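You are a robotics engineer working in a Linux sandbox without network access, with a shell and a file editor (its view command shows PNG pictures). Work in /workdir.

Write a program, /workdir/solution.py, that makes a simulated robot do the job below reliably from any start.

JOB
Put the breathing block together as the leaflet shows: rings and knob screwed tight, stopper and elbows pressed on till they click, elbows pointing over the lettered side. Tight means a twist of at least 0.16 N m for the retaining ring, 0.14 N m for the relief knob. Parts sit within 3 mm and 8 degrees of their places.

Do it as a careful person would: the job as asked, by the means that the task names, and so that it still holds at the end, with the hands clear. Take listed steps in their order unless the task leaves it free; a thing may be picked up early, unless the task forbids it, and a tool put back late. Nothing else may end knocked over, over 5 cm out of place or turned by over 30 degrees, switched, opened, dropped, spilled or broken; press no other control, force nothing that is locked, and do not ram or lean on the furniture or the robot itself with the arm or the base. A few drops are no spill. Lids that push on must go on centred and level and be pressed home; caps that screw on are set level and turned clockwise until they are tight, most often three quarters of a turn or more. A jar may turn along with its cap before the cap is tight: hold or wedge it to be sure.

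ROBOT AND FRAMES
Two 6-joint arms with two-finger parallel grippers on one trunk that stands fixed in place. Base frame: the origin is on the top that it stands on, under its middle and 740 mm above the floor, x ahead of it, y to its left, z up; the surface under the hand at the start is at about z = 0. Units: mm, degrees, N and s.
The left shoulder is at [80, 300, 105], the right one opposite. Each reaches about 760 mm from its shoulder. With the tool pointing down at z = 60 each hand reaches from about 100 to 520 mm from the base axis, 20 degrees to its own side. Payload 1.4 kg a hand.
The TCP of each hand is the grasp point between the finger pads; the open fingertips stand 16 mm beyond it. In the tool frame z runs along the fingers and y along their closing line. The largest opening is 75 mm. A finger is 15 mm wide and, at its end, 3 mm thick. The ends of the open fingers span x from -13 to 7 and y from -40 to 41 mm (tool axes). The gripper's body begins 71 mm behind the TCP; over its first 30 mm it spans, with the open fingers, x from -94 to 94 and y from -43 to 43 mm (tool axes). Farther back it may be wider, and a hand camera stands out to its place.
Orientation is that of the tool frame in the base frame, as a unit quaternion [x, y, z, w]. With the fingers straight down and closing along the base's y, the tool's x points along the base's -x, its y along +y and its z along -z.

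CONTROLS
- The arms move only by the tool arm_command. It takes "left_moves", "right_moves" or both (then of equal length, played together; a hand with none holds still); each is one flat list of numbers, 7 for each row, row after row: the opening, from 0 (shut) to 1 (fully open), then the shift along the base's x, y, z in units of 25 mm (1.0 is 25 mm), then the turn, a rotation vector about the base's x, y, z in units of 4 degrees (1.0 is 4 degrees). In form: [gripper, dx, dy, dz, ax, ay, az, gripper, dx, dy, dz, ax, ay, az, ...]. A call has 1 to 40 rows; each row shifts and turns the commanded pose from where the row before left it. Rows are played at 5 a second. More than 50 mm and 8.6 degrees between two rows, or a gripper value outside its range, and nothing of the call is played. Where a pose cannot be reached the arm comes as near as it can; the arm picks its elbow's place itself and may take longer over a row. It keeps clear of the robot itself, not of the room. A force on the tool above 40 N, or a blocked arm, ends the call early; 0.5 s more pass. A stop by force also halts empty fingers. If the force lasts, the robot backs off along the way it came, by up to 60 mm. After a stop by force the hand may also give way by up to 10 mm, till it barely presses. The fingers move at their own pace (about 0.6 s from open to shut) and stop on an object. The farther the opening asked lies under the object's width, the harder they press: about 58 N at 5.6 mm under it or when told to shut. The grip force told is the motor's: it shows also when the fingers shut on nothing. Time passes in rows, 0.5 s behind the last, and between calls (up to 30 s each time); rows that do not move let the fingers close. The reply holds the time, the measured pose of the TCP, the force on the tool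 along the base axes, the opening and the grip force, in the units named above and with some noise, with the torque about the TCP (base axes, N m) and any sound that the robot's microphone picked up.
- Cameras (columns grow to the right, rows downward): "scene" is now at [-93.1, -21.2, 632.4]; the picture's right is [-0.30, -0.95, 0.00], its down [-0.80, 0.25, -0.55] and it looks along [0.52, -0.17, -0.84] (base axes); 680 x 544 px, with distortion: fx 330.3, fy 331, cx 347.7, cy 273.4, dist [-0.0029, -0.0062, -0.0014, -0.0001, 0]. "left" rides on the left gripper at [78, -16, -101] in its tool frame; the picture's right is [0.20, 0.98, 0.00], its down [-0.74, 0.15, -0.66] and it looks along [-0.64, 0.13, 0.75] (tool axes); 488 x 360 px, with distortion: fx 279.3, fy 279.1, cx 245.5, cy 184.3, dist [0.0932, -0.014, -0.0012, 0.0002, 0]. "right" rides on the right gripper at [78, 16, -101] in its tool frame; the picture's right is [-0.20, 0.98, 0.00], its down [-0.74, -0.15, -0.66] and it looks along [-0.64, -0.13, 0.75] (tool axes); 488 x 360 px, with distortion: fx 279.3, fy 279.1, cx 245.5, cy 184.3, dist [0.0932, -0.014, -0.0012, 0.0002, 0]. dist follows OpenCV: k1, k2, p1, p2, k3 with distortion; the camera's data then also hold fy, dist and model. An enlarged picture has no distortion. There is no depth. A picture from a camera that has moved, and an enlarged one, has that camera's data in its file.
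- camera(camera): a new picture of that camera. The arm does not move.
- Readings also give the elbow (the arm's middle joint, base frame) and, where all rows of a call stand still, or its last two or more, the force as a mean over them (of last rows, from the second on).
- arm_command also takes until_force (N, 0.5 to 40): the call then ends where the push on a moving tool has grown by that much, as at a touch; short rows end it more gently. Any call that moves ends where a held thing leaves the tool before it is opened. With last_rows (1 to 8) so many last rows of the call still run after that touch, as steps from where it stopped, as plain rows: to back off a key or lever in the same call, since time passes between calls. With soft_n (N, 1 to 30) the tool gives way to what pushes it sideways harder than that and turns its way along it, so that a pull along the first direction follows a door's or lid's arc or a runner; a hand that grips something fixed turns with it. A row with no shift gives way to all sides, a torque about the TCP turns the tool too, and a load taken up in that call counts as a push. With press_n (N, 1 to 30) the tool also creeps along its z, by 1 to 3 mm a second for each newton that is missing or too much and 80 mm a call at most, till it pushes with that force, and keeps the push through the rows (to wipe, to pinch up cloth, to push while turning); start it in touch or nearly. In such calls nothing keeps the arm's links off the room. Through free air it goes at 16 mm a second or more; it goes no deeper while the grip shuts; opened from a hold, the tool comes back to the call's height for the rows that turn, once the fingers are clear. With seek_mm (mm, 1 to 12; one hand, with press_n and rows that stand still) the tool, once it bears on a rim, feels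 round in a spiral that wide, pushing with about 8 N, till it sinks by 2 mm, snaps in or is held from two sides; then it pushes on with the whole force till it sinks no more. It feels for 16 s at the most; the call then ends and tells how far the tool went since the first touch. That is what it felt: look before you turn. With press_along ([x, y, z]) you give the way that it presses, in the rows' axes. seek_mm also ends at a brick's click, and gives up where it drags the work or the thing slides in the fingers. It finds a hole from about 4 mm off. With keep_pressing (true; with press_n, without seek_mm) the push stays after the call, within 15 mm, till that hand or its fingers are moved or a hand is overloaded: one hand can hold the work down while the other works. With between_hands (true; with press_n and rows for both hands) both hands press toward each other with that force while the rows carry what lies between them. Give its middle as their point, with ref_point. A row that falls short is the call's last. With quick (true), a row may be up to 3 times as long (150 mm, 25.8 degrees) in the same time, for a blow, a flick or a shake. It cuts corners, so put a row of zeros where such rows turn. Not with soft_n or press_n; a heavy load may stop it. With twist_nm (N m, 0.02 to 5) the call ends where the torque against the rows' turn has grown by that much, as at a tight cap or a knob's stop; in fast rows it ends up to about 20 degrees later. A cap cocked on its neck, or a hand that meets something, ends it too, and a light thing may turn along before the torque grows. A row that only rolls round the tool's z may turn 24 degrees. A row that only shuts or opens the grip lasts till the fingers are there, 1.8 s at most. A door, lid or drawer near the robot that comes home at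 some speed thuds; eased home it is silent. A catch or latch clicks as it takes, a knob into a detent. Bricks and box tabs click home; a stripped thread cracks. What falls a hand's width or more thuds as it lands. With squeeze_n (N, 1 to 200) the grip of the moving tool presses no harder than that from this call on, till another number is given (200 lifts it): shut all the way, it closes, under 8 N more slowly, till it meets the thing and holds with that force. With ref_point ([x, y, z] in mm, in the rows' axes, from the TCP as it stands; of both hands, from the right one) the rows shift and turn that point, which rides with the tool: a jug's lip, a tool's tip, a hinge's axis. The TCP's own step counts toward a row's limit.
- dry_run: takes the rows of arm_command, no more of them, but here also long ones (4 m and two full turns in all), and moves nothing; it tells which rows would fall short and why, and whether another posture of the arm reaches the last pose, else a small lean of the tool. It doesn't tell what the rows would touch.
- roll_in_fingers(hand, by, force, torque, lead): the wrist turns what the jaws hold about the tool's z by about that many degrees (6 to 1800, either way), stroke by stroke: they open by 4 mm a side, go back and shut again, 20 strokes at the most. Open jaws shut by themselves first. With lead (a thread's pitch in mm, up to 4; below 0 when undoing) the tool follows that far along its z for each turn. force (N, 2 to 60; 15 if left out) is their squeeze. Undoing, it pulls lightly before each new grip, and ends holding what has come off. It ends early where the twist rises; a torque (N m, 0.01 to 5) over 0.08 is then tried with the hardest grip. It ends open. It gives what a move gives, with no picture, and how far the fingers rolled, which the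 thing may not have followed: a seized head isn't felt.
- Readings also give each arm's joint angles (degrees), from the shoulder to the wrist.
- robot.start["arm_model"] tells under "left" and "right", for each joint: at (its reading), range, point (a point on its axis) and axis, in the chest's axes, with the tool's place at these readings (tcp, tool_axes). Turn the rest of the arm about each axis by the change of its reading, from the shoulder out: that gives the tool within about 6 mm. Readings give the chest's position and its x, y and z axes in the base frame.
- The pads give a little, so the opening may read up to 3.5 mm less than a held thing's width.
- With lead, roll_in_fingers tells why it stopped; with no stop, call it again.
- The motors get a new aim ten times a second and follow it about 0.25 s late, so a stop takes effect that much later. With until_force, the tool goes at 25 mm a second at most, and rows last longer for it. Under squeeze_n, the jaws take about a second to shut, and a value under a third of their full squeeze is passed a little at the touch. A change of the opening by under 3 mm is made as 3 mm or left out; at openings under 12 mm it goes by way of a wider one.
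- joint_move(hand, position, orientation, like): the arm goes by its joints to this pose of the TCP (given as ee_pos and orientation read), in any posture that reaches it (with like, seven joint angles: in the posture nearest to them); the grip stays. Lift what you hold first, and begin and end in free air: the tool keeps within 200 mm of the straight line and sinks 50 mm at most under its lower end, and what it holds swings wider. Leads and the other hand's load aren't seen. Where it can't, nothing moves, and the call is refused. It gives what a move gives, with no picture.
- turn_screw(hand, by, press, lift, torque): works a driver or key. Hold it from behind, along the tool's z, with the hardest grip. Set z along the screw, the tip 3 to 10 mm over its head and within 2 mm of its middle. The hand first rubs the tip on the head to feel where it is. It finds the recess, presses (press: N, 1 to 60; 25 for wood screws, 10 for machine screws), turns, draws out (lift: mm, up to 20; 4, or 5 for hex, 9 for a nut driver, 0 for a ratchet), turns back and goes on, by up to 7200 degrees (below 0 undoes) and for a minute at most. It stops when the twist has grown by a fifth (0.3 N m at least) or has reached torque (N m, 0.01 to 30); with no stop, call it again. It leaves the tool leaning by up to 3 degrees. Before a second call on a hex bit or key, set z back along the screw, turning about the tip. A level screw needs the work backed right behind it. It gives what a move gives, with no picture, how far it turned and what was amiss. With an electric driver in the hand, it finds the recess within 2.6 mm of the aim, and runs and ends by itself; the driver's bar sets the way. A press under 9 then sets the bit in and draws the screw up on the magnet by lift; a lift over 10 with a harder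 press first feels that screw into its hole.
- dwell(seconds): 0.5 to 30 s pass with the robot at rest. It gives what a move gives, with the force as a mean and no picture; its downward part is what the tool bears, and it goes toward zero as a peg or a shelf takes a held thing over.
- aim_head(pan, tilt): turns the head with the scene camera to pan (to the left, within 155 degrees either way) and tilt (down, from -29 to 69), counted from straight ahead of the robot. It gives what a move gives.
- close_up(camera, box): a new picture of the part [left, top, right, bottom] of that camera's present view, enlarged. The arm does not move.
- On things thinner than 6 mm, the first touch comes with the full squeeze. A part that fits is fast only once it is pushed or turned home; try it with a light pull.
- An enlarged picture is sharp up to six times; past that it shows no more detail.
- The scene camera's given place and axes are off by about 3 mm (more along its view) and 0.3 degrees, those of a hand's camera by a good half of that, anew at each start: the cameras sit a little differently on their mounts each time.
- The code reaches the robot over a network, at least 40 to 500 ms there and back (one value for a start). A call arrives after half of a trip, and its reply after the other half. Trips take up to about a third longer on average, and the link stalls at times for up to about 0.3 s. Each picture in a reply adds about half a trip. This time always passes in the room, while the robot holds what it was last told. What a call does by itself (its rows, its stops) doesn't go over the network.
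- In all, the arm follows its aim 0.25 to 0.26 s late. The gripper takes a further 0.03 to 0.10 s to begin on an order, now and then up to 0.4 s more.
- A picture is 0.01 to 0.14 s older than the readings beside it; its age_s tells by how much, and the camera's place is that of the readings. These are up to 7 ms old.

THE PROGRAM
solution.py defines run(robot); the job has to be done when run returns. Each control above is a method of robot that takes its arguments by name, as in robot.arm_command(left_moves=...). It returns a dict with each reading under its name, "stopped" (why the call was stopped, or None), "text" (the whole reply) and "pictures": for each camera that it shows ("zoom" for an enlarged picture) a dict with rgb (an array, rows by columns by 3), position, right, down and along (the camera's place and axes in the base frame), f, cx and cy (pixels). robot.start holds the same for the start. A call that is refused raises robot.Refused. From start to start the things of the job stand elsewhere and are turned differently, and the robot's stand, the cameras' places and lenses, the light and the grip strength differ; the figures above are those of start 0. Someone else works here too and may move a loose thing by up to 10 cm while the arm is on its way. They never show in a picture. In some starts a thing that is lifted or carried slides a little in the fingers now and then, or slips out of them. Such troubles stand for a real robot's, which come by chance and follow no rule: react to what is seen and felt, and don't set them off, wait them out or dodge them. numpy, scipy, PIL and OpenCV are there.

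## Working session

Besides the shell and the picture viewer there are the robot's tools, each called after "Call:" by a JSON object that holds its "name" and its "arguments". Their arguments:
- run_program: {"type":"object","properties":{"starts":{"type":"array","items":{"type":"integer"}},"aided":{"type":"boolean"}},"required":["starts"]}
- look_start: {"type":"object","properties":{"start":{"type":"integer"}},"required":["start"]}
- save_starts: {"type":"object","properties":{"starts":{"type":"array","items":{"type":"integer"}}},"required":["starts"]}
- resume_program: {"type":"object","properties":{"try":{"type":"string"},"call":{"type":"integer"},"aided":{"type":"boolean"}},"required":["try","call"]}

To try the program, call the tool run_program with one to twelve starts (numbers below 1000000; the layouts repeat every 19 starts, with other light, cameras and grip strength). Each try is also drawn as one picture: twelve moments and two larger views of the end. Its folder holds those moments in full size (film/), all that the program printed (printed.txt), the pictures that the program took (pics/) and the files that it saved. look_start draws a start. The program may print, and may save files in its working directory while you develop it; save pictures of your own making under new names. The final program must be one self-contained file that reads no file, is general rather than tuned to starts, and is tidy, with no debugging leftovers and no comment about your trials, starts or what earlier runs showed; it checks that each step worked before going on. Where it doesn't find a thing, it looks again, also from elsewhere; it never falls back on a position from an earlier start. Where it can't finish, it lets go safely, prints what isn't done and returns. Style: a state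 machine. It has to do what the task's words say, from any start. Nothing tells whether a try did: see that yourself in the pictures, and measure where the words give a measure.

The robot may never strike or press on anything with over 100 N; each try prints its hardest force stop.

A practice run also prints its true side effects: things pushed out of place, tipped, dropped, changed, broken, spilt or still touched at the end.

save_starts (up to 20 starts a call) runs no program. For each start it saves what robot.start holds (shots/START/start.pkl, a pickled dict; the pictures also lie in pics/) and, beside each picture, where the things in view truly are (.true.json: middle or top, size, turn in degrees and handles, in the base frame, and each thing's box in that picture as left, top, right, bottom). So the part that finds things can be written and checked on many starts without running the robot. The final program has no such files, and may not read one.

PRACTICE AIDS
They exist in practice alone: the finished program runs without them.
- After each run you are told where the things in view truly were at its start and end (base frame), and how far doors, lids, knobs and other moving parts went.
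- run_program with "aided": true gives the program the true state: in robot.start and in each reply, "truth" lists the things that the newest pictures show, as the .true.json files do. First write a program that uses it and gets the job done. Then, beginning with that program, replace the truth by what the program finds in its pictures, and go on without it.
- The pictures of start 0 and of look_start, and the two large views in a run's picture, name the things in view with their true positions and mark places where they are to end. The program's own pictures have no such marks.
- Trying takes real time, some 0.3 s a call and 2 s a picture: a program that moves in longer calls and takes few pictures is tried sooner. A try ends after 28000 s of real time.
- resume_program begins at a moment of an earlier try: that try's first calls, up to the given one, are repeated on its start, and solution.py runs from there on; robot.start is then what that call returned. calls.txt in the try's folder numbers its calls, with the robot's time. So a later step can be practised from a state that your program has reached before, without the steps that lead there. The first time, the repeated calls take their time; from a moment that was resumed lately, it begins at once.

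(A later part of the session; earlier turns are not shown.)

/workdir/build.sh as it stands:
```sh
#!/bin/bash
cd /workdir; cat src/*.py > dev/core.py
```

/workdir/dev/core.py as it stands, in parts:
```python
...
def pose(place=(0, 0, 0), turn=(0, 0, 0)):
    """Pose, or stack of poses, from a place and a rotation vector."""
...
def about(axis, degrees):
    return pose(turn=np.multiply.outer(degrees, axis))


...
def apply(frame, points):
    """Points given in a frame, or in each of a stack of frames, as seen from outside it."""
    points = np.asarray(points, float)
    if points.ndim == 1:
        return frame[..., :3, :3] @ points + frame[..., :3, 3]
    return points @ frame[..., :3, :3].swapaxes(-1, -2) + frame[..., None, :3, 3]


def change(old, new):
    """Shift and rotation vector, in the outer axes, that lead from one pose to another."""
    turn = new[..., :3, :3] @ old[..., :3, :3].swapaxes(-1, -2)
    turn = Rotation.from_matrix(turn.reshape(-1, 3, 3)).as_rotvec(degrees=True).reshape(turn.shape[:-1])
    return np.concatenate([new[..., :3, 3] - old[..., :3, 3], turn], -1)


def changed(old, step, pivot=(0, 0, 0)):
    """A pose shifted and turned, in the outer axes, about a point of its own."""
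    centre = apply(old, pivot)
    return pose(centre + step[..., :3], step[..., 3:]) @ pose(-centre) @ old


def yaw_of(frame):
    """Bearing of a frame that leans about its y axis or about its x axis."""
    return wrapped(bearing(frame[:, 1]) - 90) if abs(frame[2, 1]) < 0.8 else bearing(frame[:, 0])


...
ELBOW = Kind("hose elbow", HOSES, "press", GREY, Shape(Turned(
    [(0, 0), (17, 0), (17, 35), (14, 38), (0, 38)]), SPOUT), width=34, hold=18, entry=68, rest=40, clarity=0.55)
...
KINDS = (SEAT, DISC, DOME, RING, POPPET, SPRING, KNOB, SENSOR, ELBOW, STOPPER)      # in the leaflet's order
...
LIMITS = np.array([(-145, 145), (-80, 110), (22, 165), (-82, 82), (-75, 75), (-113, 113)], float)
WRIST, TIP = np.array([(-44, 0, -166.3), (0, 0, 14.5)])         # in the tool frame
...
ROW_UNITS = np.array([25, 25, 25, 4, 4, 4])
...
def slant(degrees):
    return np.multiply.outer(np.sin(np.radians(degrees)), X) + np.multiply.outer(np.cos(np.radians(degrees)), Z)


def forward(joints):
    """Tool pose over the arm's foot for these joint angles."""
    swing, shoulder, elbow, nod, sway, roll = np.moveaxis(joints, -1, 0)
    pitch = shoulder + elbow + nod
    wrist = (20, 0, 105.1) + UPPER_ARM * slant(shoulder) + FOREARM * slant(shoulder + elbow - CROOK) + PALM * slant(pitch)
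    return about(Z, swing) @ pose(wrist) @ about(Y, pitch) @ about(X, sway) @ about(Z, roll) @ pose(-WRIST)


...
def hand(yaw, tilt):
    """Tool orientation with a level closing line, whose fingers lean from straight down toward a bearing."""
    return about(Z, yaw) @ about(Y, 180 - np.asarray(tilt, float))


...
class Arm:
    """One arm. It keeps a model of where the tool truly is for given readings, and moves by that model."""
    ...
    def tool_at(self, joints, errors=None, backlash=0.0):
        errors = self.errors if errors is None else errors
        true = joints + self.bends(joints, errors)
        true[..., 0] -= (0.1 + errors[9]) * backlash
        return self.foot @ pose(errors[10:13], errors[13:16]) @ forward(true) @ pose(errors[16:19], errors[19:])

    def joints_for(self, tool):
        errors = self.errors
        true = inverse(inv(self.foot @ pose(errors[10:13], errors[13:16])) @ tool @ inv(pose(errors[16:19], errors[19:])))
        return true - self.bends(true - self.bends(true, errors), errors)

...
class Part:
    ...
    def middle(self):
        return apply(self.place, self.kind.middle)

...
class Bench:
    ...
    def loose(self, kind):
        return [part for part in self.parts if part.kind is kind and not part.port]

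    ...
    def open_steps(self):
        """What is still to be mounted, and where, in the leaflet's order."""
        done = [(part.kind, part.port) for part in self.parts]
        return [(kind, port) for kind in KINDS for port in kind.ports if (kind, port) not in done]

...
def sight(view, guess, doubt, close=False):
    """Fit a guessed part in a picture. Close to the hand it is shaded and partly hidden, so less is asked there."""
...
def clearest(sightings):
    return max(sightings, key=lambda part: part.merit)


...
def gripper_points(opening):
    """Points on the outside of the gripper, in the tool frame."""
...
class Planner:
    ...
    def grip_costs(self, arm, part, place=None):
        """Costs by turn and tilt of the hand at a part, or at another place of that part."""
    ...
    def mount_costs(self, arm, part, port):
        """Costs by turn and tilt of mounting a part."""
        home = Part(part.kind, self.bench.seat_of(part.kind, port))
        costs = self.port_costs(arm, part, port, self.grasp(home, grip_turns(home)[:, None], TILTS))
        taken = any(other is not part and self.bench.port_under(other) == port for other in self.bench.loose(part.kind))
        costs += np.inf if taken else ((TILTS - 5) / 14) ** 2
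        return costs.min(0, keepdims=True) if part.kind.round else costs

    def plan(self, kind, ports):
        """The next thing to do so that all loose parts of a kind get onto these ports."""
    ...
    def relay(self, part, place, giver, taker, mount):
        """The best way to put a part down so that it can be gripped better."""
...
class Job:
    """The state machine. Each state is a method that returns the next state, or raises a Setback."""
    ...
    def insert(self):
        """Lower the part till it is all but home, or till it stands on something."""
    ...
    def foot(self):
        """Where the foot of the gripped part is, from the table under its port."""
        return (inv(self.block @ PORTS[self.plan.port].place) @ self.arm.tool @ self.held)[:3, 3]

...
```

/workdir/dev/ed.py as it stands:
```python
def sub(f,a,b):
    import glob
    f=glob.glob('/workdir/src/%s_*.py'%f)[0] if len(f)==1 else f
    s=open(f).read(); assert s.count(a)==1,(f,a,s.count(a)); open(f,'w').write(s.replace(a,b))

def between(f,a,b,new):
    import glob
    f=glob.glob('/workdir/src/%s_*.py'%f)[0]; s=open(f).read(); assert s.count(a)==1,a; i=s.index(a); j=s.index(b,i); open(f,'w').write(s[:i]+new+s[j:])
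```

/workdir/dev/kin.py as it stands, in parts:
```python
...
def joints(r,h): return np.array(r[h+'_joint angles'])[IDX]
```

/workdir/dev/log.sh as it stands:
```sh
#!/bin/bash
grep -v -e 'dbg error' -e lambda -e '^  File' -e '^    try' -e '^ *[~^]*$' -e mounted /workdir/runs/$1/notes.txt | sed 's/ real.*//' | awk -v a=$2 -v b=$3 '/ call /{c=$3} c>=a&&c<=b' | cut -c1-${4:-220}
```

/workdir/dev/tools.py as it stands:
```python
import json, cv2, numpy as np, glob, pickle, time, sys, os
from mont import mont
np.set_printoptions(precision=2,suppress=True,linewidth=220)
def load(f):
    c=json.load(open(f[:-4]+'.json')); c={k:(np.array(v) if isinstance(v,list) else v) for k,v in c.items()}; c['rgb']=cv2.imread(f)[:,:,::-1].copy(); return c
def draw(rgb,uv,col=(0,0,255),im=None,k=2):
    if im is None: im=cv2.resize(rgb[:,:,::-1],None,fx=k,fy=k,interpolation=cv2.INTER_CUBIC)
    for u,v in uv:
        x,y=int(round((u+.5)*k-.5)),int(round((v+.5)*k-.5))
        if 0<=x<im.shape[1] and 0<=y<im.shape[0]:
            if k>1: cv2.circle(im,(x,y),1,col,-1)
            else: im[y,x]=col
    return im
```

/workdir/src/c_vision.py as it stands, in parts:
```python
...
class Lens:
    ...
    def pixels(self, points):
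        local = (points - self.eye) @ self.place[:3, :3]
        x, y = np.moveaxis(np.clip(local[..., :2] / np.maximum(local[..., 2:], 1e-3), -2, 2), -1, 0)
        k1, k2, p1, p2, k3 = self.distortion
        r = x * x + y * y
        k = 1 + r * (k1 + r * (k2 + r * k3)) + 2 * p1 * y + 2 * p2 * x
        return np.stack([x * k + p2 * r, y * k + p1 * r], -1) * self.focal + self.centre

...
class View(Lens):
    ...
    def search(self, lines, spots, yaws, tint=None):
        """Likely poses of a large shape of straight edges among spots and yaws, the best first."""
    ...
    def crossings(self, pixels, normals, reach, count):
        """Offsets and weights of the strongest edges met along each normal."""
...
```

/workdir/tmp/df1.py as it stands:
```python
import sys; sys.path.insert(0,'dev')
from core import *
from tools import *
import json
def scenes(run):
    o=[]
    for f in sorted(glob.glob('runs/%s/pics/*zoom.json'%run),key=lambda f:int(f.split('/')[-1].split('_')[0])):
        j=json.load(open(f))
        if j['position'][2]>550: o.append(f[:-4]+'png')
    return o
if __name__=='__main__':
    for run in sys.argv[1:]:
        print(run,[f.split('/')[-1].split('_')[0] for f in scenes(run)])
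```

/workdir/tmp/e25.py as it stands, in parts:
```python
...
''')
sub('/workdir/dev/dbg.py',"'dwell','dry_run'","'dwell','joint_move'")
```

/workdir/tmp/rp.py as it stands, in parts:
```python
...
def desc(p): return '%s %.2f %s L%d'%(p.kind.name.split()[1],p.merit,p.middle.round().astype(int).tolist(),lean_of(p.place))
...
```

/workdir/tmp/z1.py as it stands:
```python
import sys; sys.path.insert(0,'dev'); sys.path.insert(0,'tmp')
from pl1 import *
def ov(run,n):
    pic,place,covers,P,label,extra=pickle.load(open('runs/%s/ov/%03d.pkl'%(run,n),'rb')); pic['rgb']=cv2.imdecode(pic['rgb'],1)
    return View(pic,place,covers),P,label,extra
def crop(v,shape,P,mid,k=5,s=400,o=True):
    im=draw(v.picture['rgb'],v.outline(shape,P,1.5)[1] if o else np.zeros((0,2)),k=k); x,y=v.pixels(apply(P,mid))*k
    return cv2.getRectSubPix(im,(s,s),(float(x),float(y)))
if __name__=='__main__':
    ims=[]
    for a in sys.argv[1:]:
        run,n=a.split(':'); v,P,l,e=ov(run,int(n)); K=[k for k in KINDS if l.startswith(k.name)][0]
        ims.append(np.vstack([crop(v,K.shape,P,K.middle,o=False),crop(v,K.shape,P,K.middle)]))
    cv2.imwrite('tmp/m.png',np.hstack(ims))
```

View /workdir/tmp/m.png

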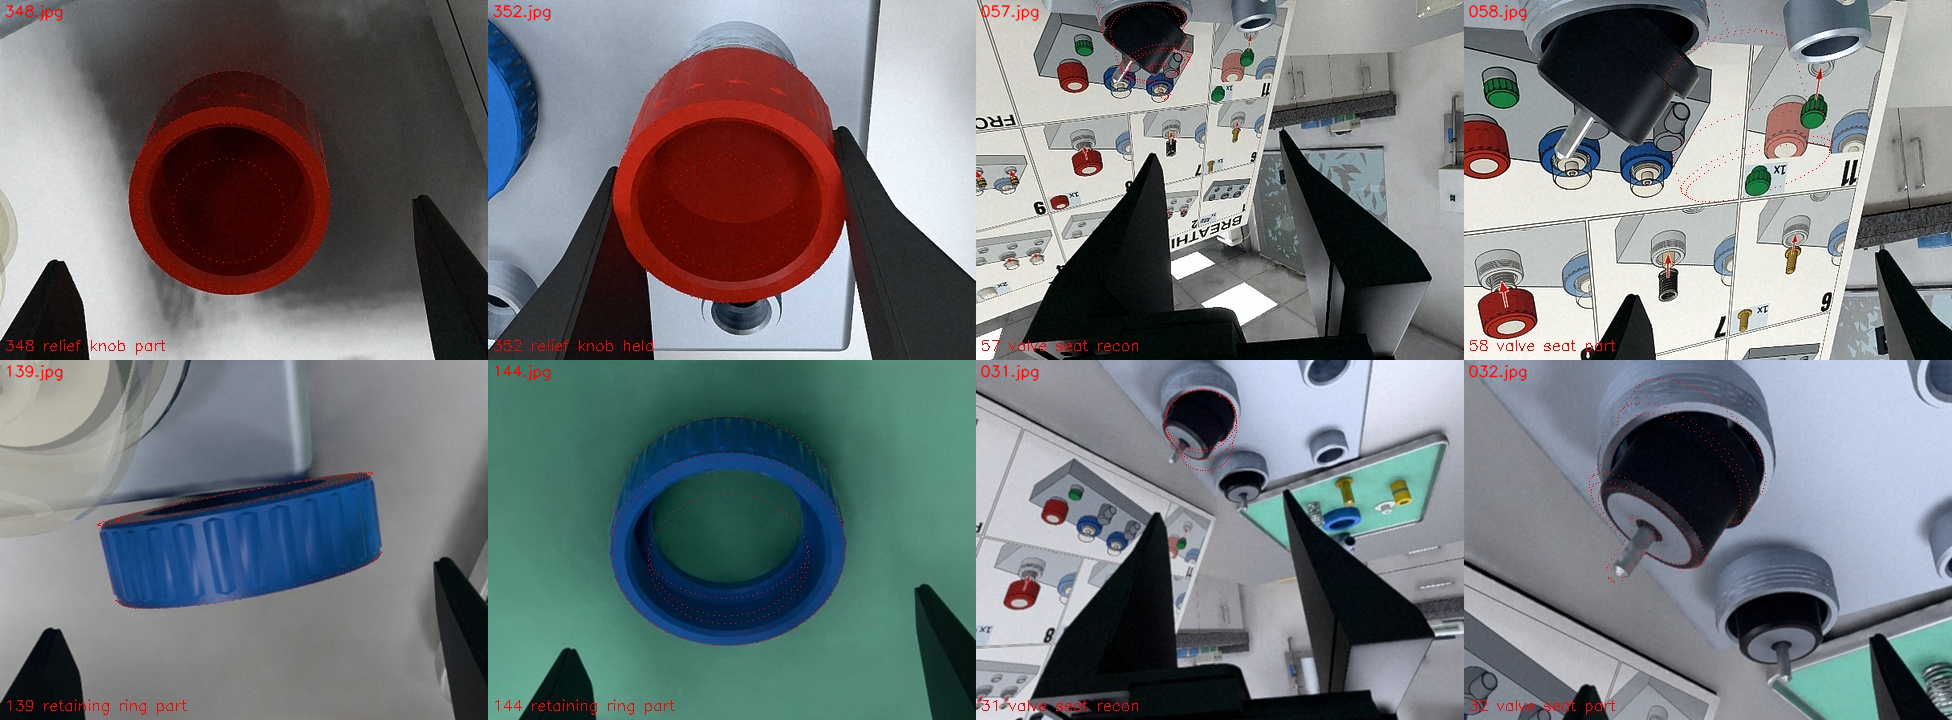

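```bash
cd /workdir && cat runs/*/notes.txt runs/026*/printed.txt | grep -a 'left the tool' | grep -a -E '^(>> )?[A-Z_]+:' | sed 's/>> //; s/:.*//' | sort | uniq -c; dev/log.sh 029_start69 1055 1215 200 | grep -e ' part' -e PLAN -e held -e '>> [A-Z]*:' | head -30
```

```text
      7 CARRY
      9 LIFT
      3 SET_DOWN
>> CARRY: dropped
  PLAN hose elbow left cost 35.94 at [310.3 211.0 25.4] turn 180 tilt 10.00 None lean 88.91 [460.0 260.0 25.1] 90.00
  part 1.08 [-0.3 -1.5 0.2 -0.9 -0.5 -0.5] #326
  part 1.08 [-0.4 0.2 -0.3 0.0 -0.0 -0.0] #327
  held 1.16 0.68 1.22 1.22 [1.9 0.1 -0.3 0.1 0.0 5.3] w 55.60 #328
  held 1.29 0.71 1.29 1.30 [0.0 -0.1 0.1 -0.1 -0.0 3.8] w 55.60 #329
  PLAN hose elbow left cost 31.35 at [460.6 262.1 25.4] turn 180 tilt 22.50 None lean 90.82 [400.0 220.0 25.1] 90.00
  part 1.25 [0.4 -0.9 0.9 0.5 0.3 0.0] #339
  part 1.12 [0.0 -0.4 -0.1 -0.1 -0.0 -0.1] #340
  held 1.23 1.23 1.23 1.23 [1.8 -0.0 -0.2 -0.1 -0.1 8.5] w 55.90 #341
  held 1.12 1.12 1.12 1.12 [0.0 -0.1 0.1 -0.1 -0.0 0.0] w 55.90 #342
  PLAN hose elbow left cost 31.66 at [401.6 221.5 25.7] turn 180 tilt 15.00 None lean 90.20 [340.0 180.0 25.1] 90.00
  part 1.33 [-0.7 -1.5 -0.3 0.3 -0.1 -0.3] #352
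  part 1.10 [-0.1 -0.2 -0.0 -0.0 0.1 -0.0] #353
  held 1.21 1.20 1.20 1.21 [2.1 0.1 -0.5 0.2 -0.1 8.9] w 55.60 #354
  held 1.12 1.12 1.12 1.12 [0.0 0.0 0.1 0.0 0.0 -0.1] w 55.60 #355
  PLAN hose elbow left cost 32.51 at [337.0 180.5 25.2] turn 180 tilt 12.50 None lean 90.45 [400.0 220.0 25.1] 90.00
  part 1.27 [2.7 0.4 -0.1 1.2 0.1 -0.2] #365
  part 1.15 [-0.4 -0.3 -0.5 -0.1 0.1 0.0] #366
  held 1.33 0.73 1.33 1.33 [2.1 0.0 0.2 0.0 -0.1 9.2] w 55.60 #367
  held 1.17 1.17 1.17 1.17 [-0.1 -0.0 -0.0 -0.0 0.0 -0.0] w 55.60 #368
  PLAN hose elbow left cost 32.89 at [402.1 220.3 25.4] turn 180 tilt 37.50 None lean 90.50 [340.0 180.0 25.1] 90.00
  part 1.18 [-0.1 1.2 0.7 -0.0 0.0 0.4] #378
  part 1.10 [-0.3 0.0 -0.7 -0.1 0.1 0.1] #379
  held 1.23 1.23 1.23 1.00 [1.9 0.0 0.1 -0.1 -0.0 8.4] w 55.60 #380
  held 1.13 1.13 1.13 1.13 [-0.0 0.0 -0.0 -0.0 -0.0 0.0] w 55.60 #381
```

```bash
cd /workdir && dev/log.sh 029_start68 596 735 200 | grep -e ' part' -e PLAN -e check -e '>>' -e '^  block \[' | head -24; dev/log.sh 029_start68 855 1050 230 | grep -e ' part' -e PLAN -e check -e '>>' -e '^  block \[' | head -24
```

```text
>> INJECT valve dome [476.3 134.2 129.7]
>> CARRY: dropped
  block [357.3 -46.8] -108.94 2 True views 4 weak [] lack []
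  PLAN valve dome left cost 1.41 at [482.6 135.3 26.7] turn 20 tilt 17.50 INSP valve lean 0.00
  part 0.62 [-2.4 -0.4 -1.1 0.4 0.3 -0.0] #229
  part 0.55 [-0.7 0.5 0.7 0.0 0.3 -0.0] #230
>> The valve dome is on the INSP valve port.
  check valve dome 1.12 [0.2 -0.7 0.1 -0.1 -0.2 0.0] #239
  block [357.2 -47.2] -108.98 2 True views 3 weak [] lack []
  PLAN retaining ring right cost 3.71 at [335.8 -364.3 16.7] turn 340 tilt 5.00 EXP valve lean 0.00
  part 1.03 [-3.6 -0.4 -0.4 0.8 0.5 -0.0] #240
  part 0.95 [-0.3 -0.2 -0.0 -0.1 0.0 0.0] #241
>> The retaining ring reads 0.88 N m after 1085 degrees.
>> The retaining ring is on the EXP valve port.
  check retaining ring 0.83 [0.3 -0.0 1.2 -0.1 -0.1 -0.0] #250
  block [357.2 -47.0] -108.98 2 True views 3 weak [] lack []
  PLAN retaining ring left cost 5.53 at [403.7 282.7 16.5] turn 0 tilt 17.50 INSP valve lean 0.00
  part 1.16 [-1.4 -0.8 0.1 0.3 0.2 0.0] #251
  part 1.13 [-0.4 0.2 0.1 0.1 0.0 0.0] #252
>> INJECT retaining ring [339.7 241.7 203.5]
>> CARRY: dropped
>> INSERT: the retaining ring stands 12 mm high
>> The retaining ring is put down for a new grip.
  block [357.3 -47.0] -109.06 2 True views 3 weak [('retaining ring', 0.86, 51, None), ('flow sensor', 0.92, 90, None)] lack []
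  PLAN retaining ring left cost 16.33 at [193.2 60.9 26.7] turn 180 tilt 17.50 None lean 51.27 [160.0 120.0 8.0] 0.00
  part 0.39 [3.4 2.3 -13.2 -0.5 4.5 4.6] #303
>> APPROACH: the retaining ring is not where it was
  block [357.3 -47.0] -109.06 2 True views 4 weak [('retaining ring', 0.93, 51, None), ('flow sensor', 0.89, 90, None)] lack []
  PLAN retaining ring left cost 16.85 at [193.2 60.9 26.7] turn 180 tilt 15.00 None lean 51.11 [200.0 60.0 8.0] 0.00
  part 0.43 [4.7 0.9 -9.6 0.5 -3.2 -1.2] #313
>> APPROACH: the retaining ring is not where it was
  block [357.3 -47.0] -109.05 2 True views 4 weak [('retaining ring', 0.67, 179, None), ('flow sensor', 0.86, 90, None)] lack []
  PLAN retaining ring left cost 10.39 at [201.9 62.8 8.4] turn 20 tilt 5.00 None lean 178.79 PINCH 66.97
>> The retaining ring is put down for a new grip.
  block [357.3 -46.9] -109.05 2 True views 3 weak [('retaining ring', 0.97, 116, None), ('flow sensor', 0.92, 90, None)] lack []
  PLAN retaining ring right cost 29.51 at [200.1 71.2 28.6] turn 180 tilt 57.50 None lean 116.48 [320.0 -340.0 16.0] 0.00
  part 0.84 [5.4 0.5 -0.7 -0.1 -0.0 0.1] #344
  part 0.68 [-0.6 -0.4 -0.3 -0.0 0.0 -0.2] #345
>> The retaining ring is put down for a new grip.
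  block [357.3 -46.9] -109.05 2 True views 3 weak [('flow sensor', 0.92, 90, None)] lack []
  PLAN retaining ring right cost 6.97 at [323.4 -340.7 16.6] turn 340 tilt 25.00 INSP valve lean 0.00
  part 1.02 [-3.7 -0.6 -0.6 0.4 0.8 -0.0] #348
  part 1.01 [-0.3 -0.2 0.0 0.0 -0.0 0.0] #349
>> The retaining ring reads 0.52 N m after 1088 degrees.
```

```bash
cd /workdir && cat > tmp/el1.py <<'E'
import sys; sys.path.insert(0,'dev'); sys.path.insert(0,'tmp')
from pl1 import *
BEN=pickle.load(open('runs/029_start69/bench.pkl','rb')); n=0
for B in BEN:
    j=Job(R); b=j.bench; b.block,b.trays,b.leaflet,ps=B; b.parts=[Part(KINDS[k],P,m,port) for k,P,m,port in ps]; L=b.loose(ELBOW); P=j.planner
    if len(L)==1 and L[0].lean:
        n+=1
        if n>int(sys.argv[1]): break
        p=P.plan(ELBOW,[b.open_steps()[0][1]]); print(L[0].middle.round(),round(yaw_of(L[0].place)),round(L[0].lean),'->',round(p.cost),p.turn,p.tilt,p.stand.middle.round(),round(yaw_of(p.stand.place)),round(p.stand.lean))
        if n<3:
            np.set_printoptions(precision=0,suppress=True,linewidth=200); print(P.grip_costs(p.arm,L[0])[:,::4],'\n',P.grip_costs(p.arm,L[0],p.stand.place)[:,::4]); print([P.mount_costs(a,L[0],b.open_steps()[0][1]).min() for a in j.arms])
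E
python3 tmp/el1.py 9; grep -h mounted runs/02[5-9]*/notes.txt | awk '{k=$3; v[k]=v[k]" "$4} END{for(k in v) print k, v[k]}' | python3 -c "
import sys,numpy as np
for l in sys.stdin:
    w=l.split(); a=np.array(w[1:],float); print(w[0],len(a),np.quantile(a,[0,.01,.05,.2,.5]).round(2))"; grep -h -e 'mounted valve dome' -e 'INSERT:' runs/029_start68/notes.txt | cut -c1-28 | tr '\n' ' '; dev/log.sh 029_start75 1317 1500 200 | grep -e PLAN -e '^  block \['  | head -6
```

```text
[310. 211.  25.] 95 89 -> 36 180 10.0 [460. 260.  25.] -180 90
[[inf inf  7.  7.  7.  7. 10. inf inf inf inf inf]
 [inf inf inf  8.  6.  5.  5.  6.  7.  7. 10. inf]] 
 [[inf inf inf inf inf inf inf inf inf inf inf inf]
 [inf inf inf inf inf inf  0.  0.  0.  0.  3. inf]]
[np.float64(2.9270311069020027), np.float64(0.6628199465391356)]
[463. 259.  25.] -180 91 -> 31 180 17.5 [460. 260.  25.] -180 90
[[inf inf inf inf inf inf inf inf inf inf inf inf]
 [inf inf inf inf inf inf  0.  0.  0.  0.  3. inf]] 
 [[inf inf inf inf inf inf inf inf inf inf inf inf]
 [inf inf inf inf inf inf  0.  0.  0.  0.  3. inf]]
[np.float64(2.9229802916032424), np.float64(0.6630855123004004)]
[402. 219.  25.] 150 90 -> 31 180 17.5 [460. 260.  25.] -180 90
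[340. 179.  25.] -180 91 -> 31 180 15.0 [460. 260.  25.] -180 90
[402. 218.  25.] 180 90 -> 31 180 17.5 [460. 260.  25.] -180 90
[344. 178.  25.] 179 91 -> 31 180 15.0 [460. 260.  25.] -180 90
[462. 258.  25.] 120 90 -> 31 180 20.0 [460. 260.  25.] -180 90
[341. 180.  25.] -180 91 -> 31 180 15.0 [460. 260.  25.] -180 90
[389. 231.  25.] 126 90 -> 31 180 15.0 [460. 260.  25.] -180 90
poppet 42 [0.  0.  0.  0.  0.7]
seat 303 [0.22 0.24 0.7  0.79 0.89]
sensor 142 [0.   0.   0.97 1.   1.04]
elbow 111 [0.94 0.94 0.98 1.03 1.08]
spring 59 [0.   0.   0.02 1.   1.07]
dome 254 [0.   0.49 0.5  0.54 0.86]
disc 304 [0.59 0.61 0.87 0.93 0.98]
  mounted valve dome 1.09 [0   mounted valve dome 1.09 [0   mounted valve dome 1.11 [0   mounted valve dome 1.22 [0   mounted valve dome 1.17 [0   mounted valve dome 1.18 [0   mounted valve dome 1.18 [0 >> INSERT: the retaining rin   mounted valve dome 0.62 [-   mounted valve dome 0.62 [-   mounted valve dome 0.61 [-   mounted valve dome 0.62 [-   mounted valve dome 0.63 [-   block [337.4 -138.6] -78.99 2 True views 3 weak [('flow sensor', 0.65, 0, None)] lack []
  PLAN flow sensor right cost 6.12 at [279.7 -140.2 78.0] turn 20 tilt 17.50 None lean 0.00 PINCH 39.91
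  block [337.4 -138.6] -79.00 2 True views 3 weak [('flow sensor', 0.66, 0, None)] lack []
  PLAN flow sensor right cost 11.18 at [282.0 -133.7 67.2] turn 90 tilt -10.00 None lean 0.00 PINCH 44.12
  block [337.4 -138.6] -79.00 2 True views 4 weak [('flow sensor', 0.66, 0, None)] lack []
  PLAN flow sensor right cost 6.61 at [279.7 -140.2 78.0] turn 10 tilt 12.50 None lean 0.00 PINCH 39.95
```

```bash
cd /workdir && cat > solution.py <<'E'
import sys; sys.path.insert(0,'/workdir/dev')
from core import *
import pickle
def run(robot):
    a=Arm(robot,'right'); rng=np.random.default_rng(1); out=[]
    n=400000
    r,b,z,yaw,tilt=rng.uniform((90,-100,10,-180,-50),(330,100,150,180,60),(n,5)).T
    tips=a.foot[:3,3]+np.c_[r*np.cos(np.radians(b)),r*np.sin(np.radians(b)),z]
    T=pose(tips)@hand(yaw,tilt)@pose(-TIP); J=a.joints_for(T)
    ok=np.minimum(J-LIMITS[:,0],LIMITS[:,1]-J).min(1)>1
    ok&=apply(T,gripper_points(40)[::3])[...,2].min(1)>5
    for j in J[ok][:1300]:
        j0=np.r_[j[0],a.joints[1:]]
        tools=forward(np.vstack([np.linspace(a.joints,j0,4),np.linspace(j0,j,4)[1:]]))
        rows=np.insert(change(tools[:-1],tools[1:])/ROW_UNITS,0,.6,1)
        try: t=robot.dry_run(right_moves=rows.ravel().tolist())['text']
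        except robot.Refused as e: t='REF '+str(e)
        out.append((j,t))
    pickle.dump(out,open('dry.pkl','wb'))
E
```

```text
(no output)
```

Call:
{"name": "run_program", "arguments": {"starts": [0]}}

```text
start 0: the program ran to its end; ended at 490 s after 1300 calls; force stops 0; side effects: none; picture: runs/030_start0/film.png
truly, at the start (base frame, mm): breathing block middle [303.0, -230.0, 31.0], turned -180.0 degrees; valve seat middle [411.0, -41.0, 29.0], turned -40.0 degrees; valve disc middle [357.0, 151.0, 14.0], turned 49.0 degrees; valve dome middle [337.0, -43.0, 27.0], turned -77.0 degrees; flow sensor middle [364.0, 98.0, 22.0], turned -33.0 degrees; valve seat middle [360.0, -423.0, 29.0], turned -172.0 degrees; valve disc middle [498.0, -481.0, 14.0], turned -149.0 degrees; valve dome middle [424.0, -426.0, 27.0], turned -89.0 degrees; flow sensor middle [371.0, -599.0, 22.0], turned 115.0 degrees; relief poppet middle [451.0, 105.0, 16.0], turned 177.0 degrees; relief spring middle [247.0, 112.0, 23.0], turned -146.0 degrees; retaining ring middle [319.0, 40.0, 16.0], turned -77.0 degrees; hose elbow middle [302.0, 115.0, 27.0], turned -77.0 degrees; retaining ring middle [375.0, -506.0, 16.0], turned -2.0 degrees; hose elbow middle [429.0, -580.0, 27.0], turned 121.0 degrees; relief knob middle [513.0, -418.0, 24.0], turned -24.0 degrees
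truly, at the end (base frame, mm): breathing block middle [303.0, -230.0, 31.0], turned -180.0 degrees; valve seat middle [411.0, -41.0, 29.0], turned -40.0 degrees; valve disc middle [357.0, 151.0, 14.0], turned 49.0 degrees; valve dome middle [337.0, -43.0, 27.0], turned -77.0 degrees; flow sensor middle [364.0, 98.0, 22.0], turned -33.0 degrees; valve seat middle [360.0, -423.0, 29.0], turned -172.0 degrees; valve disc middle [498.0, -481.0, 14.0], turned -149.0 degrees; valve dome middle [424.0, -426.0, 27.0], turned -89.0 degrees; flow sensor middle [371.0, -599.0, 22.0], turned 115.0 degrees; relief poppet middle [451.0, 105.0, 16.0], turned 177.0 degrees; relief spring middle [247.0, 112.0, 23.0], turned -146.0 degrees; retaining ring middle [319.0, 40.0, 16.0], turned -77.0 degrees; hose elbow middle [302.0, 115.0, 27.0], turned -77.0 degrees; retaining ring middle [375.0, -506.0, 16.0], turned -2.0 degrees; hose elbow middle [429.0, -580.0, 27.0], turned 121.0 degrees; relief knob middle [513.0, -418.0, 24.0], turned -24.0 degrees
```

```bash
cd /workdir && cat > tmp/dr1.py <<'E'
import sys; sys.path.insert(0,'dev'); sys.path.insert(0,'tmp')
from pl1 import *
import re,collections
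D=pickle.load(open('runs/030_start0/dry.pkl','rb'))
C=collections.Counter(re.sub(r'[-\d.]+','#',t.split('\n')[0])[:230] for j,t in D)
for k,v in C.most_common(8): print(v,k)
print([t for j,t in D if 'body' in t][:2])
print(Arm(R,'right').foot[:3,3])
E
python3 tmp/dr1.py | cut -c1-900
```

```text
1042 every row is in reach
101 right hand would fall short: row # (row #: the arm would meet the robot's body; short by # mm and # degrees; no clear posture reaches the last pose from here; it does with the tool turned by [#, #, #] degrees about the base axes)
54 right hand would fall short: row # (row #: the arm would meet the robot's body; short by # mm and # degrees; no clear posture reaches the last pose from here)
21 right hand would fall short: row #, #, #, # (row #: the arm would meet the robot's body; short by # mm and # degrees; no clear posture reaches the last pose from here)
18 right hand would fall short: row #, #, #, # (row #: the arm would meet the robot's body; short by # mm and # degrees; another posture of the arm reaches the last pose)
17 right hand would fall short: row #, #, #, # (row #: the arm would meet the robot's body; short by # mm and # degrees; no clear posture reaches the last pose from here; it does with the tool turned by [#, #, #] degrees about the ba
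14 right hand would fall short: row #, # (row #: the arm would meet the robot's body; short by # mm and # degrees; no clear posture reaches the last pose from here)
12 right hand would fall short: row #, # (row #: the arm would meet the robot's body; short by # mm and # degrees; no clear posture reaches the last pose from here; it does with the tool turned by [#, #, #] degrees about the base axe
["right hand would fall short: row 3, 4, 5, 6 (row 3: the arm would meet the robot's body; short by 53.0 mm and 12.0 degrees; no clear posture reaches the last pose from here; it does with the tool turned by [27.0, -9.0, 8.0] degrees about the base axes)", "right hand would fall short: row 6 (row 6: the arm would meet the robot's body; short by 46.0 mm and 28.0 degrees; no clear posture reaches the last pose from here)"]
[  60. -300.   -0.]
```

```bash
cd /workdir && cat > tmp/dr2.py <<'E'
import sys; sys.path.insert(0,'dev'); sys.path.insert(0,'tmp')
from pl1 import *
import re
D=pickle.load(open('runs/030_start0/dry.pkl','rb')); a=Arm(R,'right')
J=np.array([j for j,t in D]); bad=np.array(['body' in t and '6' in t.split('(')[0] for j,t in D]); T=a.tool_at(J)
G=apply(T,gripper_points(45)); print(bad.sum())
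foot=norm(G[...,:2]-a.foot[:2,3],axis=-1).min(1)
W=apply(T,WRIST); tr=np.minimum(norm(G[...,:2],axis=-1).min(1),norm(W[:,:2],axis=1)-45)
for lo in range(30,100,8): m=(J[:,0]>lo)&(J[:,0]<=lo+8)&(foot>120); print('swing',lo,m.sum(),bad[m].sum(),np.sort(tr[m&bad])[-3:].round(),np.sort(tr[m&~bad])[:3].round())
m0=J[:,0]<62
for lo in range(0,160,10): m=m0&(foot>lo)&(foot<=lo+10); print('foot',lo,m.sum(),bad[m].sum())
np.set_printoptions(suppress=True,linewidth=200)
for i in np.flatnonzero(m0&bad&(foot>70))[:14]: print(J[i].round(),foot[i].round(),gripper_points(45)[norm(G[i,:,:2]-a.foot[:2,3],axis=-1).argmin()],G[i][norm(G[i,:,:2]-a.foot[:2,3],axis=-1).argmin()].round(),re.search(r'short by.*?deg',D[i][1])[0])
E
python3 tmp/dr2.py
```

```text
253
swing 30 29 0 [] [146. 157. 159.]
swing 38 15 0 [] [140. 170. 176.]
swing 46 24 0 [] [ 85. 102. 103.]
swing 54 30 0 [] [59. 69. 72.]
swing 62 42 1 [38.] [31. 35. 37.]
swing 70 24 1 [8.] [ 1.  9. 26.]
swing 78 26 3 [ 6. 10. 15.] [ 4. 11. 26.]
swing 86 21 8 [20. 23. 37.] [ 9. 11. 14.]
swing 94 12 11 [ 7.  7. 57.] [21.]
foot 0 19 15
foot 10 23 17
foot 20 24 18
foot 30 22 17
foot 40 31 22
foot 50 36 20
foot 60 49 21
foot 70 53 15
foot 80 44 3
foot 90 41 5
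foot 100 45 4
foot 110 52 0
foot 120 39 0
foot 130 49 0
foot 140 47 0
foot 150 44 0
[ 45.   0. 139.  68. -22.  36.] 90.0 [  8.  -45.5 -48. ] [  90. -216.   88.] short by 33.0 mm and 19.0 deg
[-85. -27. 145.  69.  20. 109.] 80.0 [-53.2 -48.5 -60. ] [  37. -376.  108.] short by 40.0 mm and 46.0 deg
[-112.   -4.  140.   59.  -19.   48.] 108.0 [  8.  -48.5 -60. ] [  60. -408.   86.] short by 19.0 mm and 12.0 deg
[-127.  -25.  144.   69.  -44. -102.] 92.0 [  8.   48.5 -60. ] [  30. -387.   91.] short by 5.0 mm and 2.0 deg
[-83.   9. 124.  76.   8. -14.] 93.0 [  94.   28. -101.] [  57. -393.  192.] short by 6.0 mm and 2.0 deg
[-49. -30. 145.  67.  13. -83.] 85.0 [-53.2  48.5 -60. ] [ 108. -370.  106.] short by 9.0 mm and 2.0 deg
[-117.    2.  143.   65.  -35.   44.] 100.0 [  8.  -48.5 -60. ] [  80. -398.  100.] short by 45.0 mm and 29.0 deg
[-77. -43. 160.  10.   2.   1.] 101.0 [  12.  -14. -180.] [  71. -400.  159.] short by 5.0 mm and 6.0 deg
[-123.   14.  130.   81.  -17.   16.] 73.0 [  7.2 -25.5  12.6] [  64. -372.   63.] short by 37.0 mm and 19.0 deg
[ 19. -29. 149.  66. -30.  77.] 76.0 [-73.6 -48.5 -60. ] [ 122. -257.   84.] short by 5.0 mm and 4.0 deg
[-70. -42. 162.  12.   7.   6.] 93.0 [  12.  -14. -180.] [  86. -390.  149.] short by 11.0 mm and 10.0 deg
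[-54. -29. 143.  66.   0. -63.] 78.0 [  8.   48.5 -60. ] [  83. -375.  110.] short by 20.0 mm and 1.0 deg
[ 37. -31. 151.  59.  -6.  97.] 76.0 [-73.6 -48.5 -60. ] [ 127. -264.   78.] short by 9.0 mm and 10.0 deg
[-76.  -6. 143.  71. -27.  41.] 78.0 [  8.  -48.5 -60. ] [ 121. -349.  115.] short by 10.0 mm and 6.0 deg
```

```bash
cd /workdir && cat > tmp/dr3.py <<'E'
import sys; sys.path.insert(0,'dev'); sys.path.insert(0,'tmp')
from pl1 import *
import re
from scipy.optimize import differential_evolution as de
D=pickle.load(open('runs/030_start0/dry.pkl','rb')); D=[(j,t) for j,t in D if -100<j[0]<62]
J=np.array([j for j,t in D]); bad=np.array(['body' in t and '6' in t.split('(')[0] for j,t in D]); J0=J*(0,1,1,1,1,1)
G=apply(forward(J0),gripper_points(45)); S=np.array([20,0,105.1]); u=slant(J[:,1]); n=slant(J[:,1]+90)
al=((G-S)*u[:,None]).sum(-1); fr=((G-S)*n[:,None]).sum(-1)
def c1(p): return np.maximum(norm(G[...,:2],axis=-1)-p[0],G[...,2]-p[1]).min(1)
def c2(p): return (np.sqrt(np.minimum(al-p[1]+100,0)**2+fr**2+G[...,1]**2)-p[0]).min(1)
def c3(p): return np.minimum(c1(p),c2(p[2:]))
def c4(p): return np.minimum(c1(p),c1((p[2],400)))
for c,b in ((c1,[(30,100),(50,400)]),(c2,[(20,100),(0,150)]),(c3,[(30,100),(0,300),(20,100),(0,150)]),(c4,[(30,100),(50,300),(20,90)])):
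    r=de(lambda p:np.logaddexp(0,np.clip(c(p)*np.where(bad,1,-1)/3,-9,3)).sum(),b,maxiter=25,popsize=10,seed=0,polish=False); v=c(r.x)
    print(c.__name__,r.x.round(),bad.sum(),'missed',(bad&(v>0)).sum(),'false',(~bad&(v<0)).sum(),np.sort(v[bad])[-14:].round(),np.sort(v[~bad])[:5].round())
v=c1((55,400)); print((bad&(v>2)).sum(),(~bad&(v<2)).sum())
E
python3 tmp/dr3.py
```

```text
c1 [ 74. 134.] 138 missed 25 false 15 [ 8.  9.  9. 10. 11. 12. 15. 16. 17. 19. 22. 26. 31. 37.] [-26. -24. -14. -11. -10.]
c2 [39.  0.] 138 missed 26 false 18 [ 9. 11. 11. 12. 13. 14. 14. 17. 19. 21. 24. 29. 29. 33.] [-31. -19. -18. -14. -13.]
c3 [ 78. 113.  32.  56.] 138 missed 17 false 8 [ 2.  2.  2.  3.  5.  7. 11. 12. 12. 19. 22. 27. 28. 30.] [-27. -12. -10.  -5.  -5.]
c4 [ 78. 119.  22.] 138 missed 18 false 18 [ 3.  5.  5.  6.  6.  8. 11. 12. 17. 19. 22. 27. 33. 34.] [-28. -18. -17. -16. -13.]
42 33
```

```bash
cd /workdir && cp -r src tmp/src_029 && cat > tmp/kn1.py <<'E'
import sys; sys.path.insert(0,'dev'); sys.path.insert(0,'tmp')
from z1 import *
def circ(v,P,r,z):
    a=np.linspace(0,6.283,120); pts=apply(P,np.c_[r*np.cos(a),r*np.sin(a),z+0*a]); px=v.pixels(pts); run=np.roll(px,-1,0)-np.roll(px,1,0); n=run[:,::-1]*(1,-1)/norm(run,axis=1,keepdims=True)
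    o,w=v.crossings(px,n,2,2); return (w*np.exp(-o**2)).max(1).mean()
for run,n,K in (('029_start72',348,KNOB),('029_start72',352,KNOB),('029_start54',144,RING),('029_start68',265,RING)):
    v,P,l,e=ov(run,n); p=sight(v,Part(K,P@pose(2*K.middle,X*180)),(2,2,2,3,3),close=True); print(run,n,p.merit)
    R_=np.arange(4,K.radius+.5,.1); Z_=np.arange(0,K.height+1,.25); S=np.array([[circ(v,p.place,r,z) for z in Z_] for r in R_],np.float32)
    pk=np.argwhere((S==cv2.dilate(S,np.ones((9,7))))&(S>.2)); print(sorted([(round(float(S[i,j]),2),round(float(R_[i]),1),float(Z_[j])) for i,j in pk],reverse=True)[:9])
E
python3 tmp/kn1.py
```

```text
029_start72 348 1.0364995400110881
[(0.76, 21.9, 0.0), (0.58, 17.5, 1.25), (0.39, 18.7, 0.0), (0.23, 22.1, 28.25), (0.22, 20.2, 6.25)]
029_start72 352 1.1882313092549643
[(0.66, 21.9, 0.0), (0.64, 17.5, 1.25), (0.53, 18.7, 0.0), (0.34, 22.0, 28.75), (0.3, 21.5, 30.75)]
029_start54 144 0.7647956907749176
[(0.75, 23.5, 1.25), (0.74, 27.9, 0.0), (0.55, 24.7, 0.0), (0.43, 19.1, 16.0), (0.43, 19.1, 13.0), (0.31, 26.8, 2.25), (0.31, 20.1, 14.5), (0.29, 25.9, 4.0), (0.25, 27.3, 16.75)]
029_start68 265 0.7942309975624084
[(0.88, 27.9, 0.0), (0.77, 23.5, 1.25), (0.75, 24.7, 0.0), (0.47, 19.1, 13.0), (0.38, 19.1, 16.0), (0.36, 26.7, 1.5), (0.32, 20.0, 12.25), (0.31, 17.7, 11.75), (0.3, 25.6, 2.75)]
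```

```bash
cd /workdir && python3 - <<'E'
import sys,re; sys.path.insert(0,'dev')
from ed import sub, between
sub('d','''    [(24.2, 0), (27.95, 0), (27.95, 15.2), (27.15, 16), (19.07, 16), (19.07, 13), (24.2, 13), (24.2, 0)],
    unseen=(7,))), width''','''    [(24.7, 0), (27.95, 0), (27.95, 15.2), (27.15, 16), (19.07, 16), (19.07, 13), (23.5, 13), (23.5, 1.2), (24.7, 0)],
    unseen=(6, 8))), width''')
sub('d','''    [(0, 0), (21.9, 0), (21.9, 29.3), (19.44, 31.9), (12.04, 31.9), (0, 31.9)])),
    width''','''    [(0, 26), (17.5, 26), (17.5, 1.2), (18.7, 0), (21.9, 0), (21.9, 29.3), (19.44, 31.9), (12.04, 31.9), (0, 31.9)],
    unseen=(1,))), width''')
sub('f','''    def likenesses(self):''','''    def flipped(self):
        return Part(self.kind, self.place @ pose(2 * self.kind.middle, X * 180))

    def tipped(self, degrees):
        """The same part, tipped about its middle toward each of six bearings."""
        turns = apply(about(Z, np.arange(0, 360, 60)), X * degrees)
        return [Part(self.kind, changed(self.place, np.r_[0, 0, 0, turn], self.kind.middle)) for turn in turns]

    def likenesses(self):''')
sub('f','''            return self.place, self.place @ pose(2 * self.kind.middle, X * 180)''','''            return self.place, self.flipped().place''')
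sub('f','''*((*foot[:2, 3], 400, 55) for foot in self.feet)]''','''*((*foot[:2, 3], *size) for foot, size in product(self.feet, FOOT))]''')
sub('e','''# as upright cylinders: x, y, top and radius
''','''# as upright cylinders: x, y, top and radius
FOOT = ((400, 50), (130, 80))                                    # the same about an arm's first axis
''')
sub('e','norm(steps[:, 3:], axis=1) / 7)','norm(steps[:, 3:], axis=1) / 6.5)')
sub('h','''        for part, giver in product(parts, self.arms) if best.cost > 2 * self.RELAY else ():
            onward = {arm: np.min([mounts[arm, part, port] for port in ports], 0) for arm in self.arms}
            taker = min(self.arms, key=lambda arm: onward[arm].min() + (arm is not giver) * 2)
            for place in part.likenesses():
                best = min(best, self.relay(part, place, giver, taker, onward[taker]), key=lambda plan: plan.cost)
''','''        for part, giver, taker in product(parts, self.arms, self.arms) if best.cost > 2 * self.RELAY else ():
            mount = np.min([mounts[taker, part, port] for port in ports], 0)
            if part.lean:       # once it stands, it can still be passed on
                mount = np.minimum(mount, 3 * self.RELAY)
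            for place in part.likenesses() if mount.min() < best.cost else ():
                best = min(best, self.relay(part, place, giver, taker, mount), key=lambda plan: plan.cost)
''')
sub('h','onward.min() + 5 * self.RELAY','onward.min() + mount.min() + 6 * self.RELAY')
E
./build.sh; cat > tmp/fl1.py <<'E'
import sys; sys.path.insert(0,'dev'); sys.path.insert(0,'tmp')
from z1 import *
from rp import desc
import re
for f in sorted(glob.glob('runs/029*/notes.txt')):
    run=f.split('/')[1]; cnt={}
    for l in open(f):
        w=l.split()
        if w and w[0]=='part' and .15<float(w[1])<.78:
            v,P,lab,g=ov(run,int(w[-1][1:])); K=[k for k in KINDS if lab.startswith(k.name)][0]; cnt[K]=cnt.get(K,0)+1
            if cnt[K]>4: continue
            t=time.process_time(); s=sight(v,Part(K,g),(5,5,3,1,1),close=True); fl=sight(v,s.flipped(),(5,5,5,6,6),close=True)
            o=clearest(sight(v,x,(5,5,5,8,8),close=True) for x in s.tipped(20))
            if max(fl.merit,o.merit)>1.1*s.merit: print(run[-2:],w[-1],w[1],desc(s),'flip %.2f'%fl.merit,'tip %.2f'%o.merit,change(s.place,o.place).round(),'%.0fs'%(time.process_time()-t),flush=True)
E
(timeout 570 python3 tmp/pl1.py > tmp/pl1.out &) ; timeout 570 python3 tmp/fl1.py
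```

```text
54 #139 0.69 ring 0.63 [341, -114, 30] L62 flip 1.08 tip 0.65 [-1.  0. -1. 17. -2.  6.] 1s
54 #144 0.56 ring 0.53 [300, 60, 18] L0 flip 1.02 tip 0.36 [  1.   1.  -6.   8. -10.  -0.] 1s
54 #145 0.53 ring 0.48 [300, 60, 18] L0 flip 0.91 tip 0.29 [ -5.  -3.  -0.   2. -12.   1.] 1s
54 #268 0.63 poppet 0.58 [291, -291, 76] L2 flip 0.29 tip 1.15 [-2.  1.  1.  1.  2. -0.] 0s
54 #314 0.65 knob 0.63 [398, -314, 19] L0 flip 1.00 tip 0.43 [-1.  1.  0.  3.  5.  0.] 1s
54 #315 0.53 knob 0.52 [398, -314, 20] L0 flip 0.89 tip 0.48 [-0.  0. -0.  1.  1.  0.] 1s
54 #539 0.54 sensor 0.38 [201, -139, 70] L6 flip 1.19 tip 0.65 [  8.  12. -14.  18.   8.  -1.] 1s
54 #556 0.54 sensor 0.36 [202, -139, 70] L6 flip 1.18 tip 0.64 [  9.   7.   4.  22. -23.  -1.] 0s
54 #558 0.46 sensor 0.46 [203, -138, 65] L0 flip 1.15 tip 0.48 [ 6.  3. -5. -2. -5.  1.] 1s
54 #618 0.31 poppet 0.29 [187, -372, 35] L177 flip 0.24 tip 0.48 [11. 10. -4. 26.  4. -1.] 1s
54 #627 0.22 poppet 0.18 [201, -386, 34] L178 flip 0.22 tip 0.28 [ 1. -3. -5. 21.  0. -0.] 0s
54 #643 0.20 poppet 0.15 [203, -392, 24] L177 flip 0.24 tip 0.47 [  4. -15.  14.   5.  16.   2.] 1s
68 #32 0.41 seat 0.39 [385, -71, 78] L36 flip 0.33 tip 0.80 [ 10.  12. -11.   7.  -4.   7.] 1s
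68 #88 0.46 seat 0.46 [386, -68, 73] L34 flip 0.30 tip 0.81 [ 7.  7. -6.  5. -4.  6.] 1s
68 #264 0.60 ring 0.57 [194, 73, 9] L0 flip 1.25 tip 0.43 [  3.  -1.  -8.  -9. -15.   0.] 1s
68 #265 0.53 ring 0.51 [192, 75, 10] L0 flip 1.17 tip 0.37 [ 0. -0. -5. -9. -9. -2.] 1s
68 #303 0.39 ring 0.35 [197, 62, 20] L51 flip 0.40 tip 0.52 [  3.   2.  -6.  11. -19.   1.] 1s
68 #313 0.43 ring 0.42 [197, 61, 18] L51 flip 0.41 tip 0.47 [-3.  1. -5. -6. 54. -7.] 1s
68 #431 0.64 knob 0.62 [395, -207, 19] L0 flip 0.93 tip 0.63 [-0.  0.  0.  0.  0.  0.] 1s
68 #432 0.63 knob 0.62 [395, -207, 20] L0 flip 0.87 tip 0.53 [-0.  0.  0. -0.  1.  0.] 1s
68 #451 0.77 knob 0.75 [334, -318, 27] L0 flip 1.10 tip 0.42 [-1. -0.  0. -1.  7.  0.] 1s
68 #452 0.71 knob 0.69 [334, -318, 27] L0 flip 1.05 tip 0.39 [-2.  1.  1.  2.  7. -0.] 1s
69 #144 0.37 dome 0.36 [300, -124, 74] L36 flip 0.42 tip 0.50 [-2. -2.  0. 22.  4.  1.] 1s
69 #153 0.38 dome 0.35 [310, -123, 78] L36 flip 0.47 tip 0.54 [ -1.   1. -10.  19.   2.  -1.] 1s
70 #98 0.71 disc 0.68 [322, -2, 46] L0 flip 0.82 tip 0.92 [ 5.  1. -7. -1. -0.  0.] 0s
70 #99 0.63 disc 0.68 [319, -2, 49] L1 flip 0.64 tip 0.91 [ 7.  2. -8. -2.  1.  0.] 0s
71 #79 0.77 disc 0.76 [239, -508, 15] L1 flip 0.90 tip 0.77 [ 0. -0. -0.  0. -0. -0.] 0s
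72 #58 0.22 seat 0.21 [333, -345, 74] L167 flip 0.28 tip 0.47 [-0.  1.  7.  9. 16.  0.] 1s
72 #72 0.25 seat 0.21 [336, -341, 87] L165 flip 0.20 tip 0.45 [ 19. -17.  -2.  11.  17.   0.] 1s
72 #200 0.31 seat 0.29 [363, -380, 65] L122 flip 0.20 tip 0.42 [ 4. -0.  3. 18. 24. -3.] 1s
72 #298 0.76 spring 0.68 [284, -297, 45] L90 flip 0.70 tip 0.76 [ -2.  -1.   7. -14. -11.   0.] 1s
72 #348 0.66 knob 0.64 [352, -457, 20] L0 flip 0.93 tip 0.64 [-0.  0. -0.  0.  0.  0.] 1s
72 #349 0.63 knob 0.60 [352, -456, 20] L0 flip 0.88 tip 0.61 [-0. -0. -0.  0.  0.  0.] 1s
72 #382 0.72 knob 0.69 [206, -590, 30] L1 flip 1.07 tip 0.67 [ 0.  0.  0.  0. -0. -0.] 1s
72 #383 0.72 knob 0.70 [205, -590, 30] L0 flip 1.09 tip 0.41 [ 1.  0.  1.  1. -2.  0.] 1s
72 #588 0.49 sensor 0.49 [286, -270, 72] L2 flip 0.50 tip 0.62 [ 18.  -1. -16.   0.  -9.  -1.] 0s
72 #598 0.50 sensor 0.50 [294, -265, 67] L6 flip 1.18 tip 1.21 [ 10.  -9. -13.  -5.  -5.   0.] 1s
72 #599 0.41 sensor 0.56 [302, -271, 55] L7 flip 1.11 tip 1.38 [ 2. -2. -1. -5. -5. -1.] 0s
74 #26 0.76 disc 0.76 [492, 319, 16] L0 flip 0.86 tip 0.76 [ 0. -0. -0. -0. -0.  0.] 0s
74 #27 0.72 disc 0.72 [492, 319, 16] L0 flip 0.83 tip 0.73 [ 0. -0. -0.  0. -0. -0.] 0s
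74 #66 0.43 dome 0.44 [264, 91, 60] L0 flip 0.76 tip 0.44 [  6. -12.  12. -28. -15.  -3.] 1s
75 #70 0.67 dome 0.65 [319, 103, 26] L179 flip 0.32 tip 0.94 [-10.  -0.   6.  -5.  18.   1.] 1s
75 #71 0.71 dome 0.70 [319, 103, 26] L179 flip 0.28 tip 0.96 [-5. 13. -4. -4. 13. -2.] 1s
```

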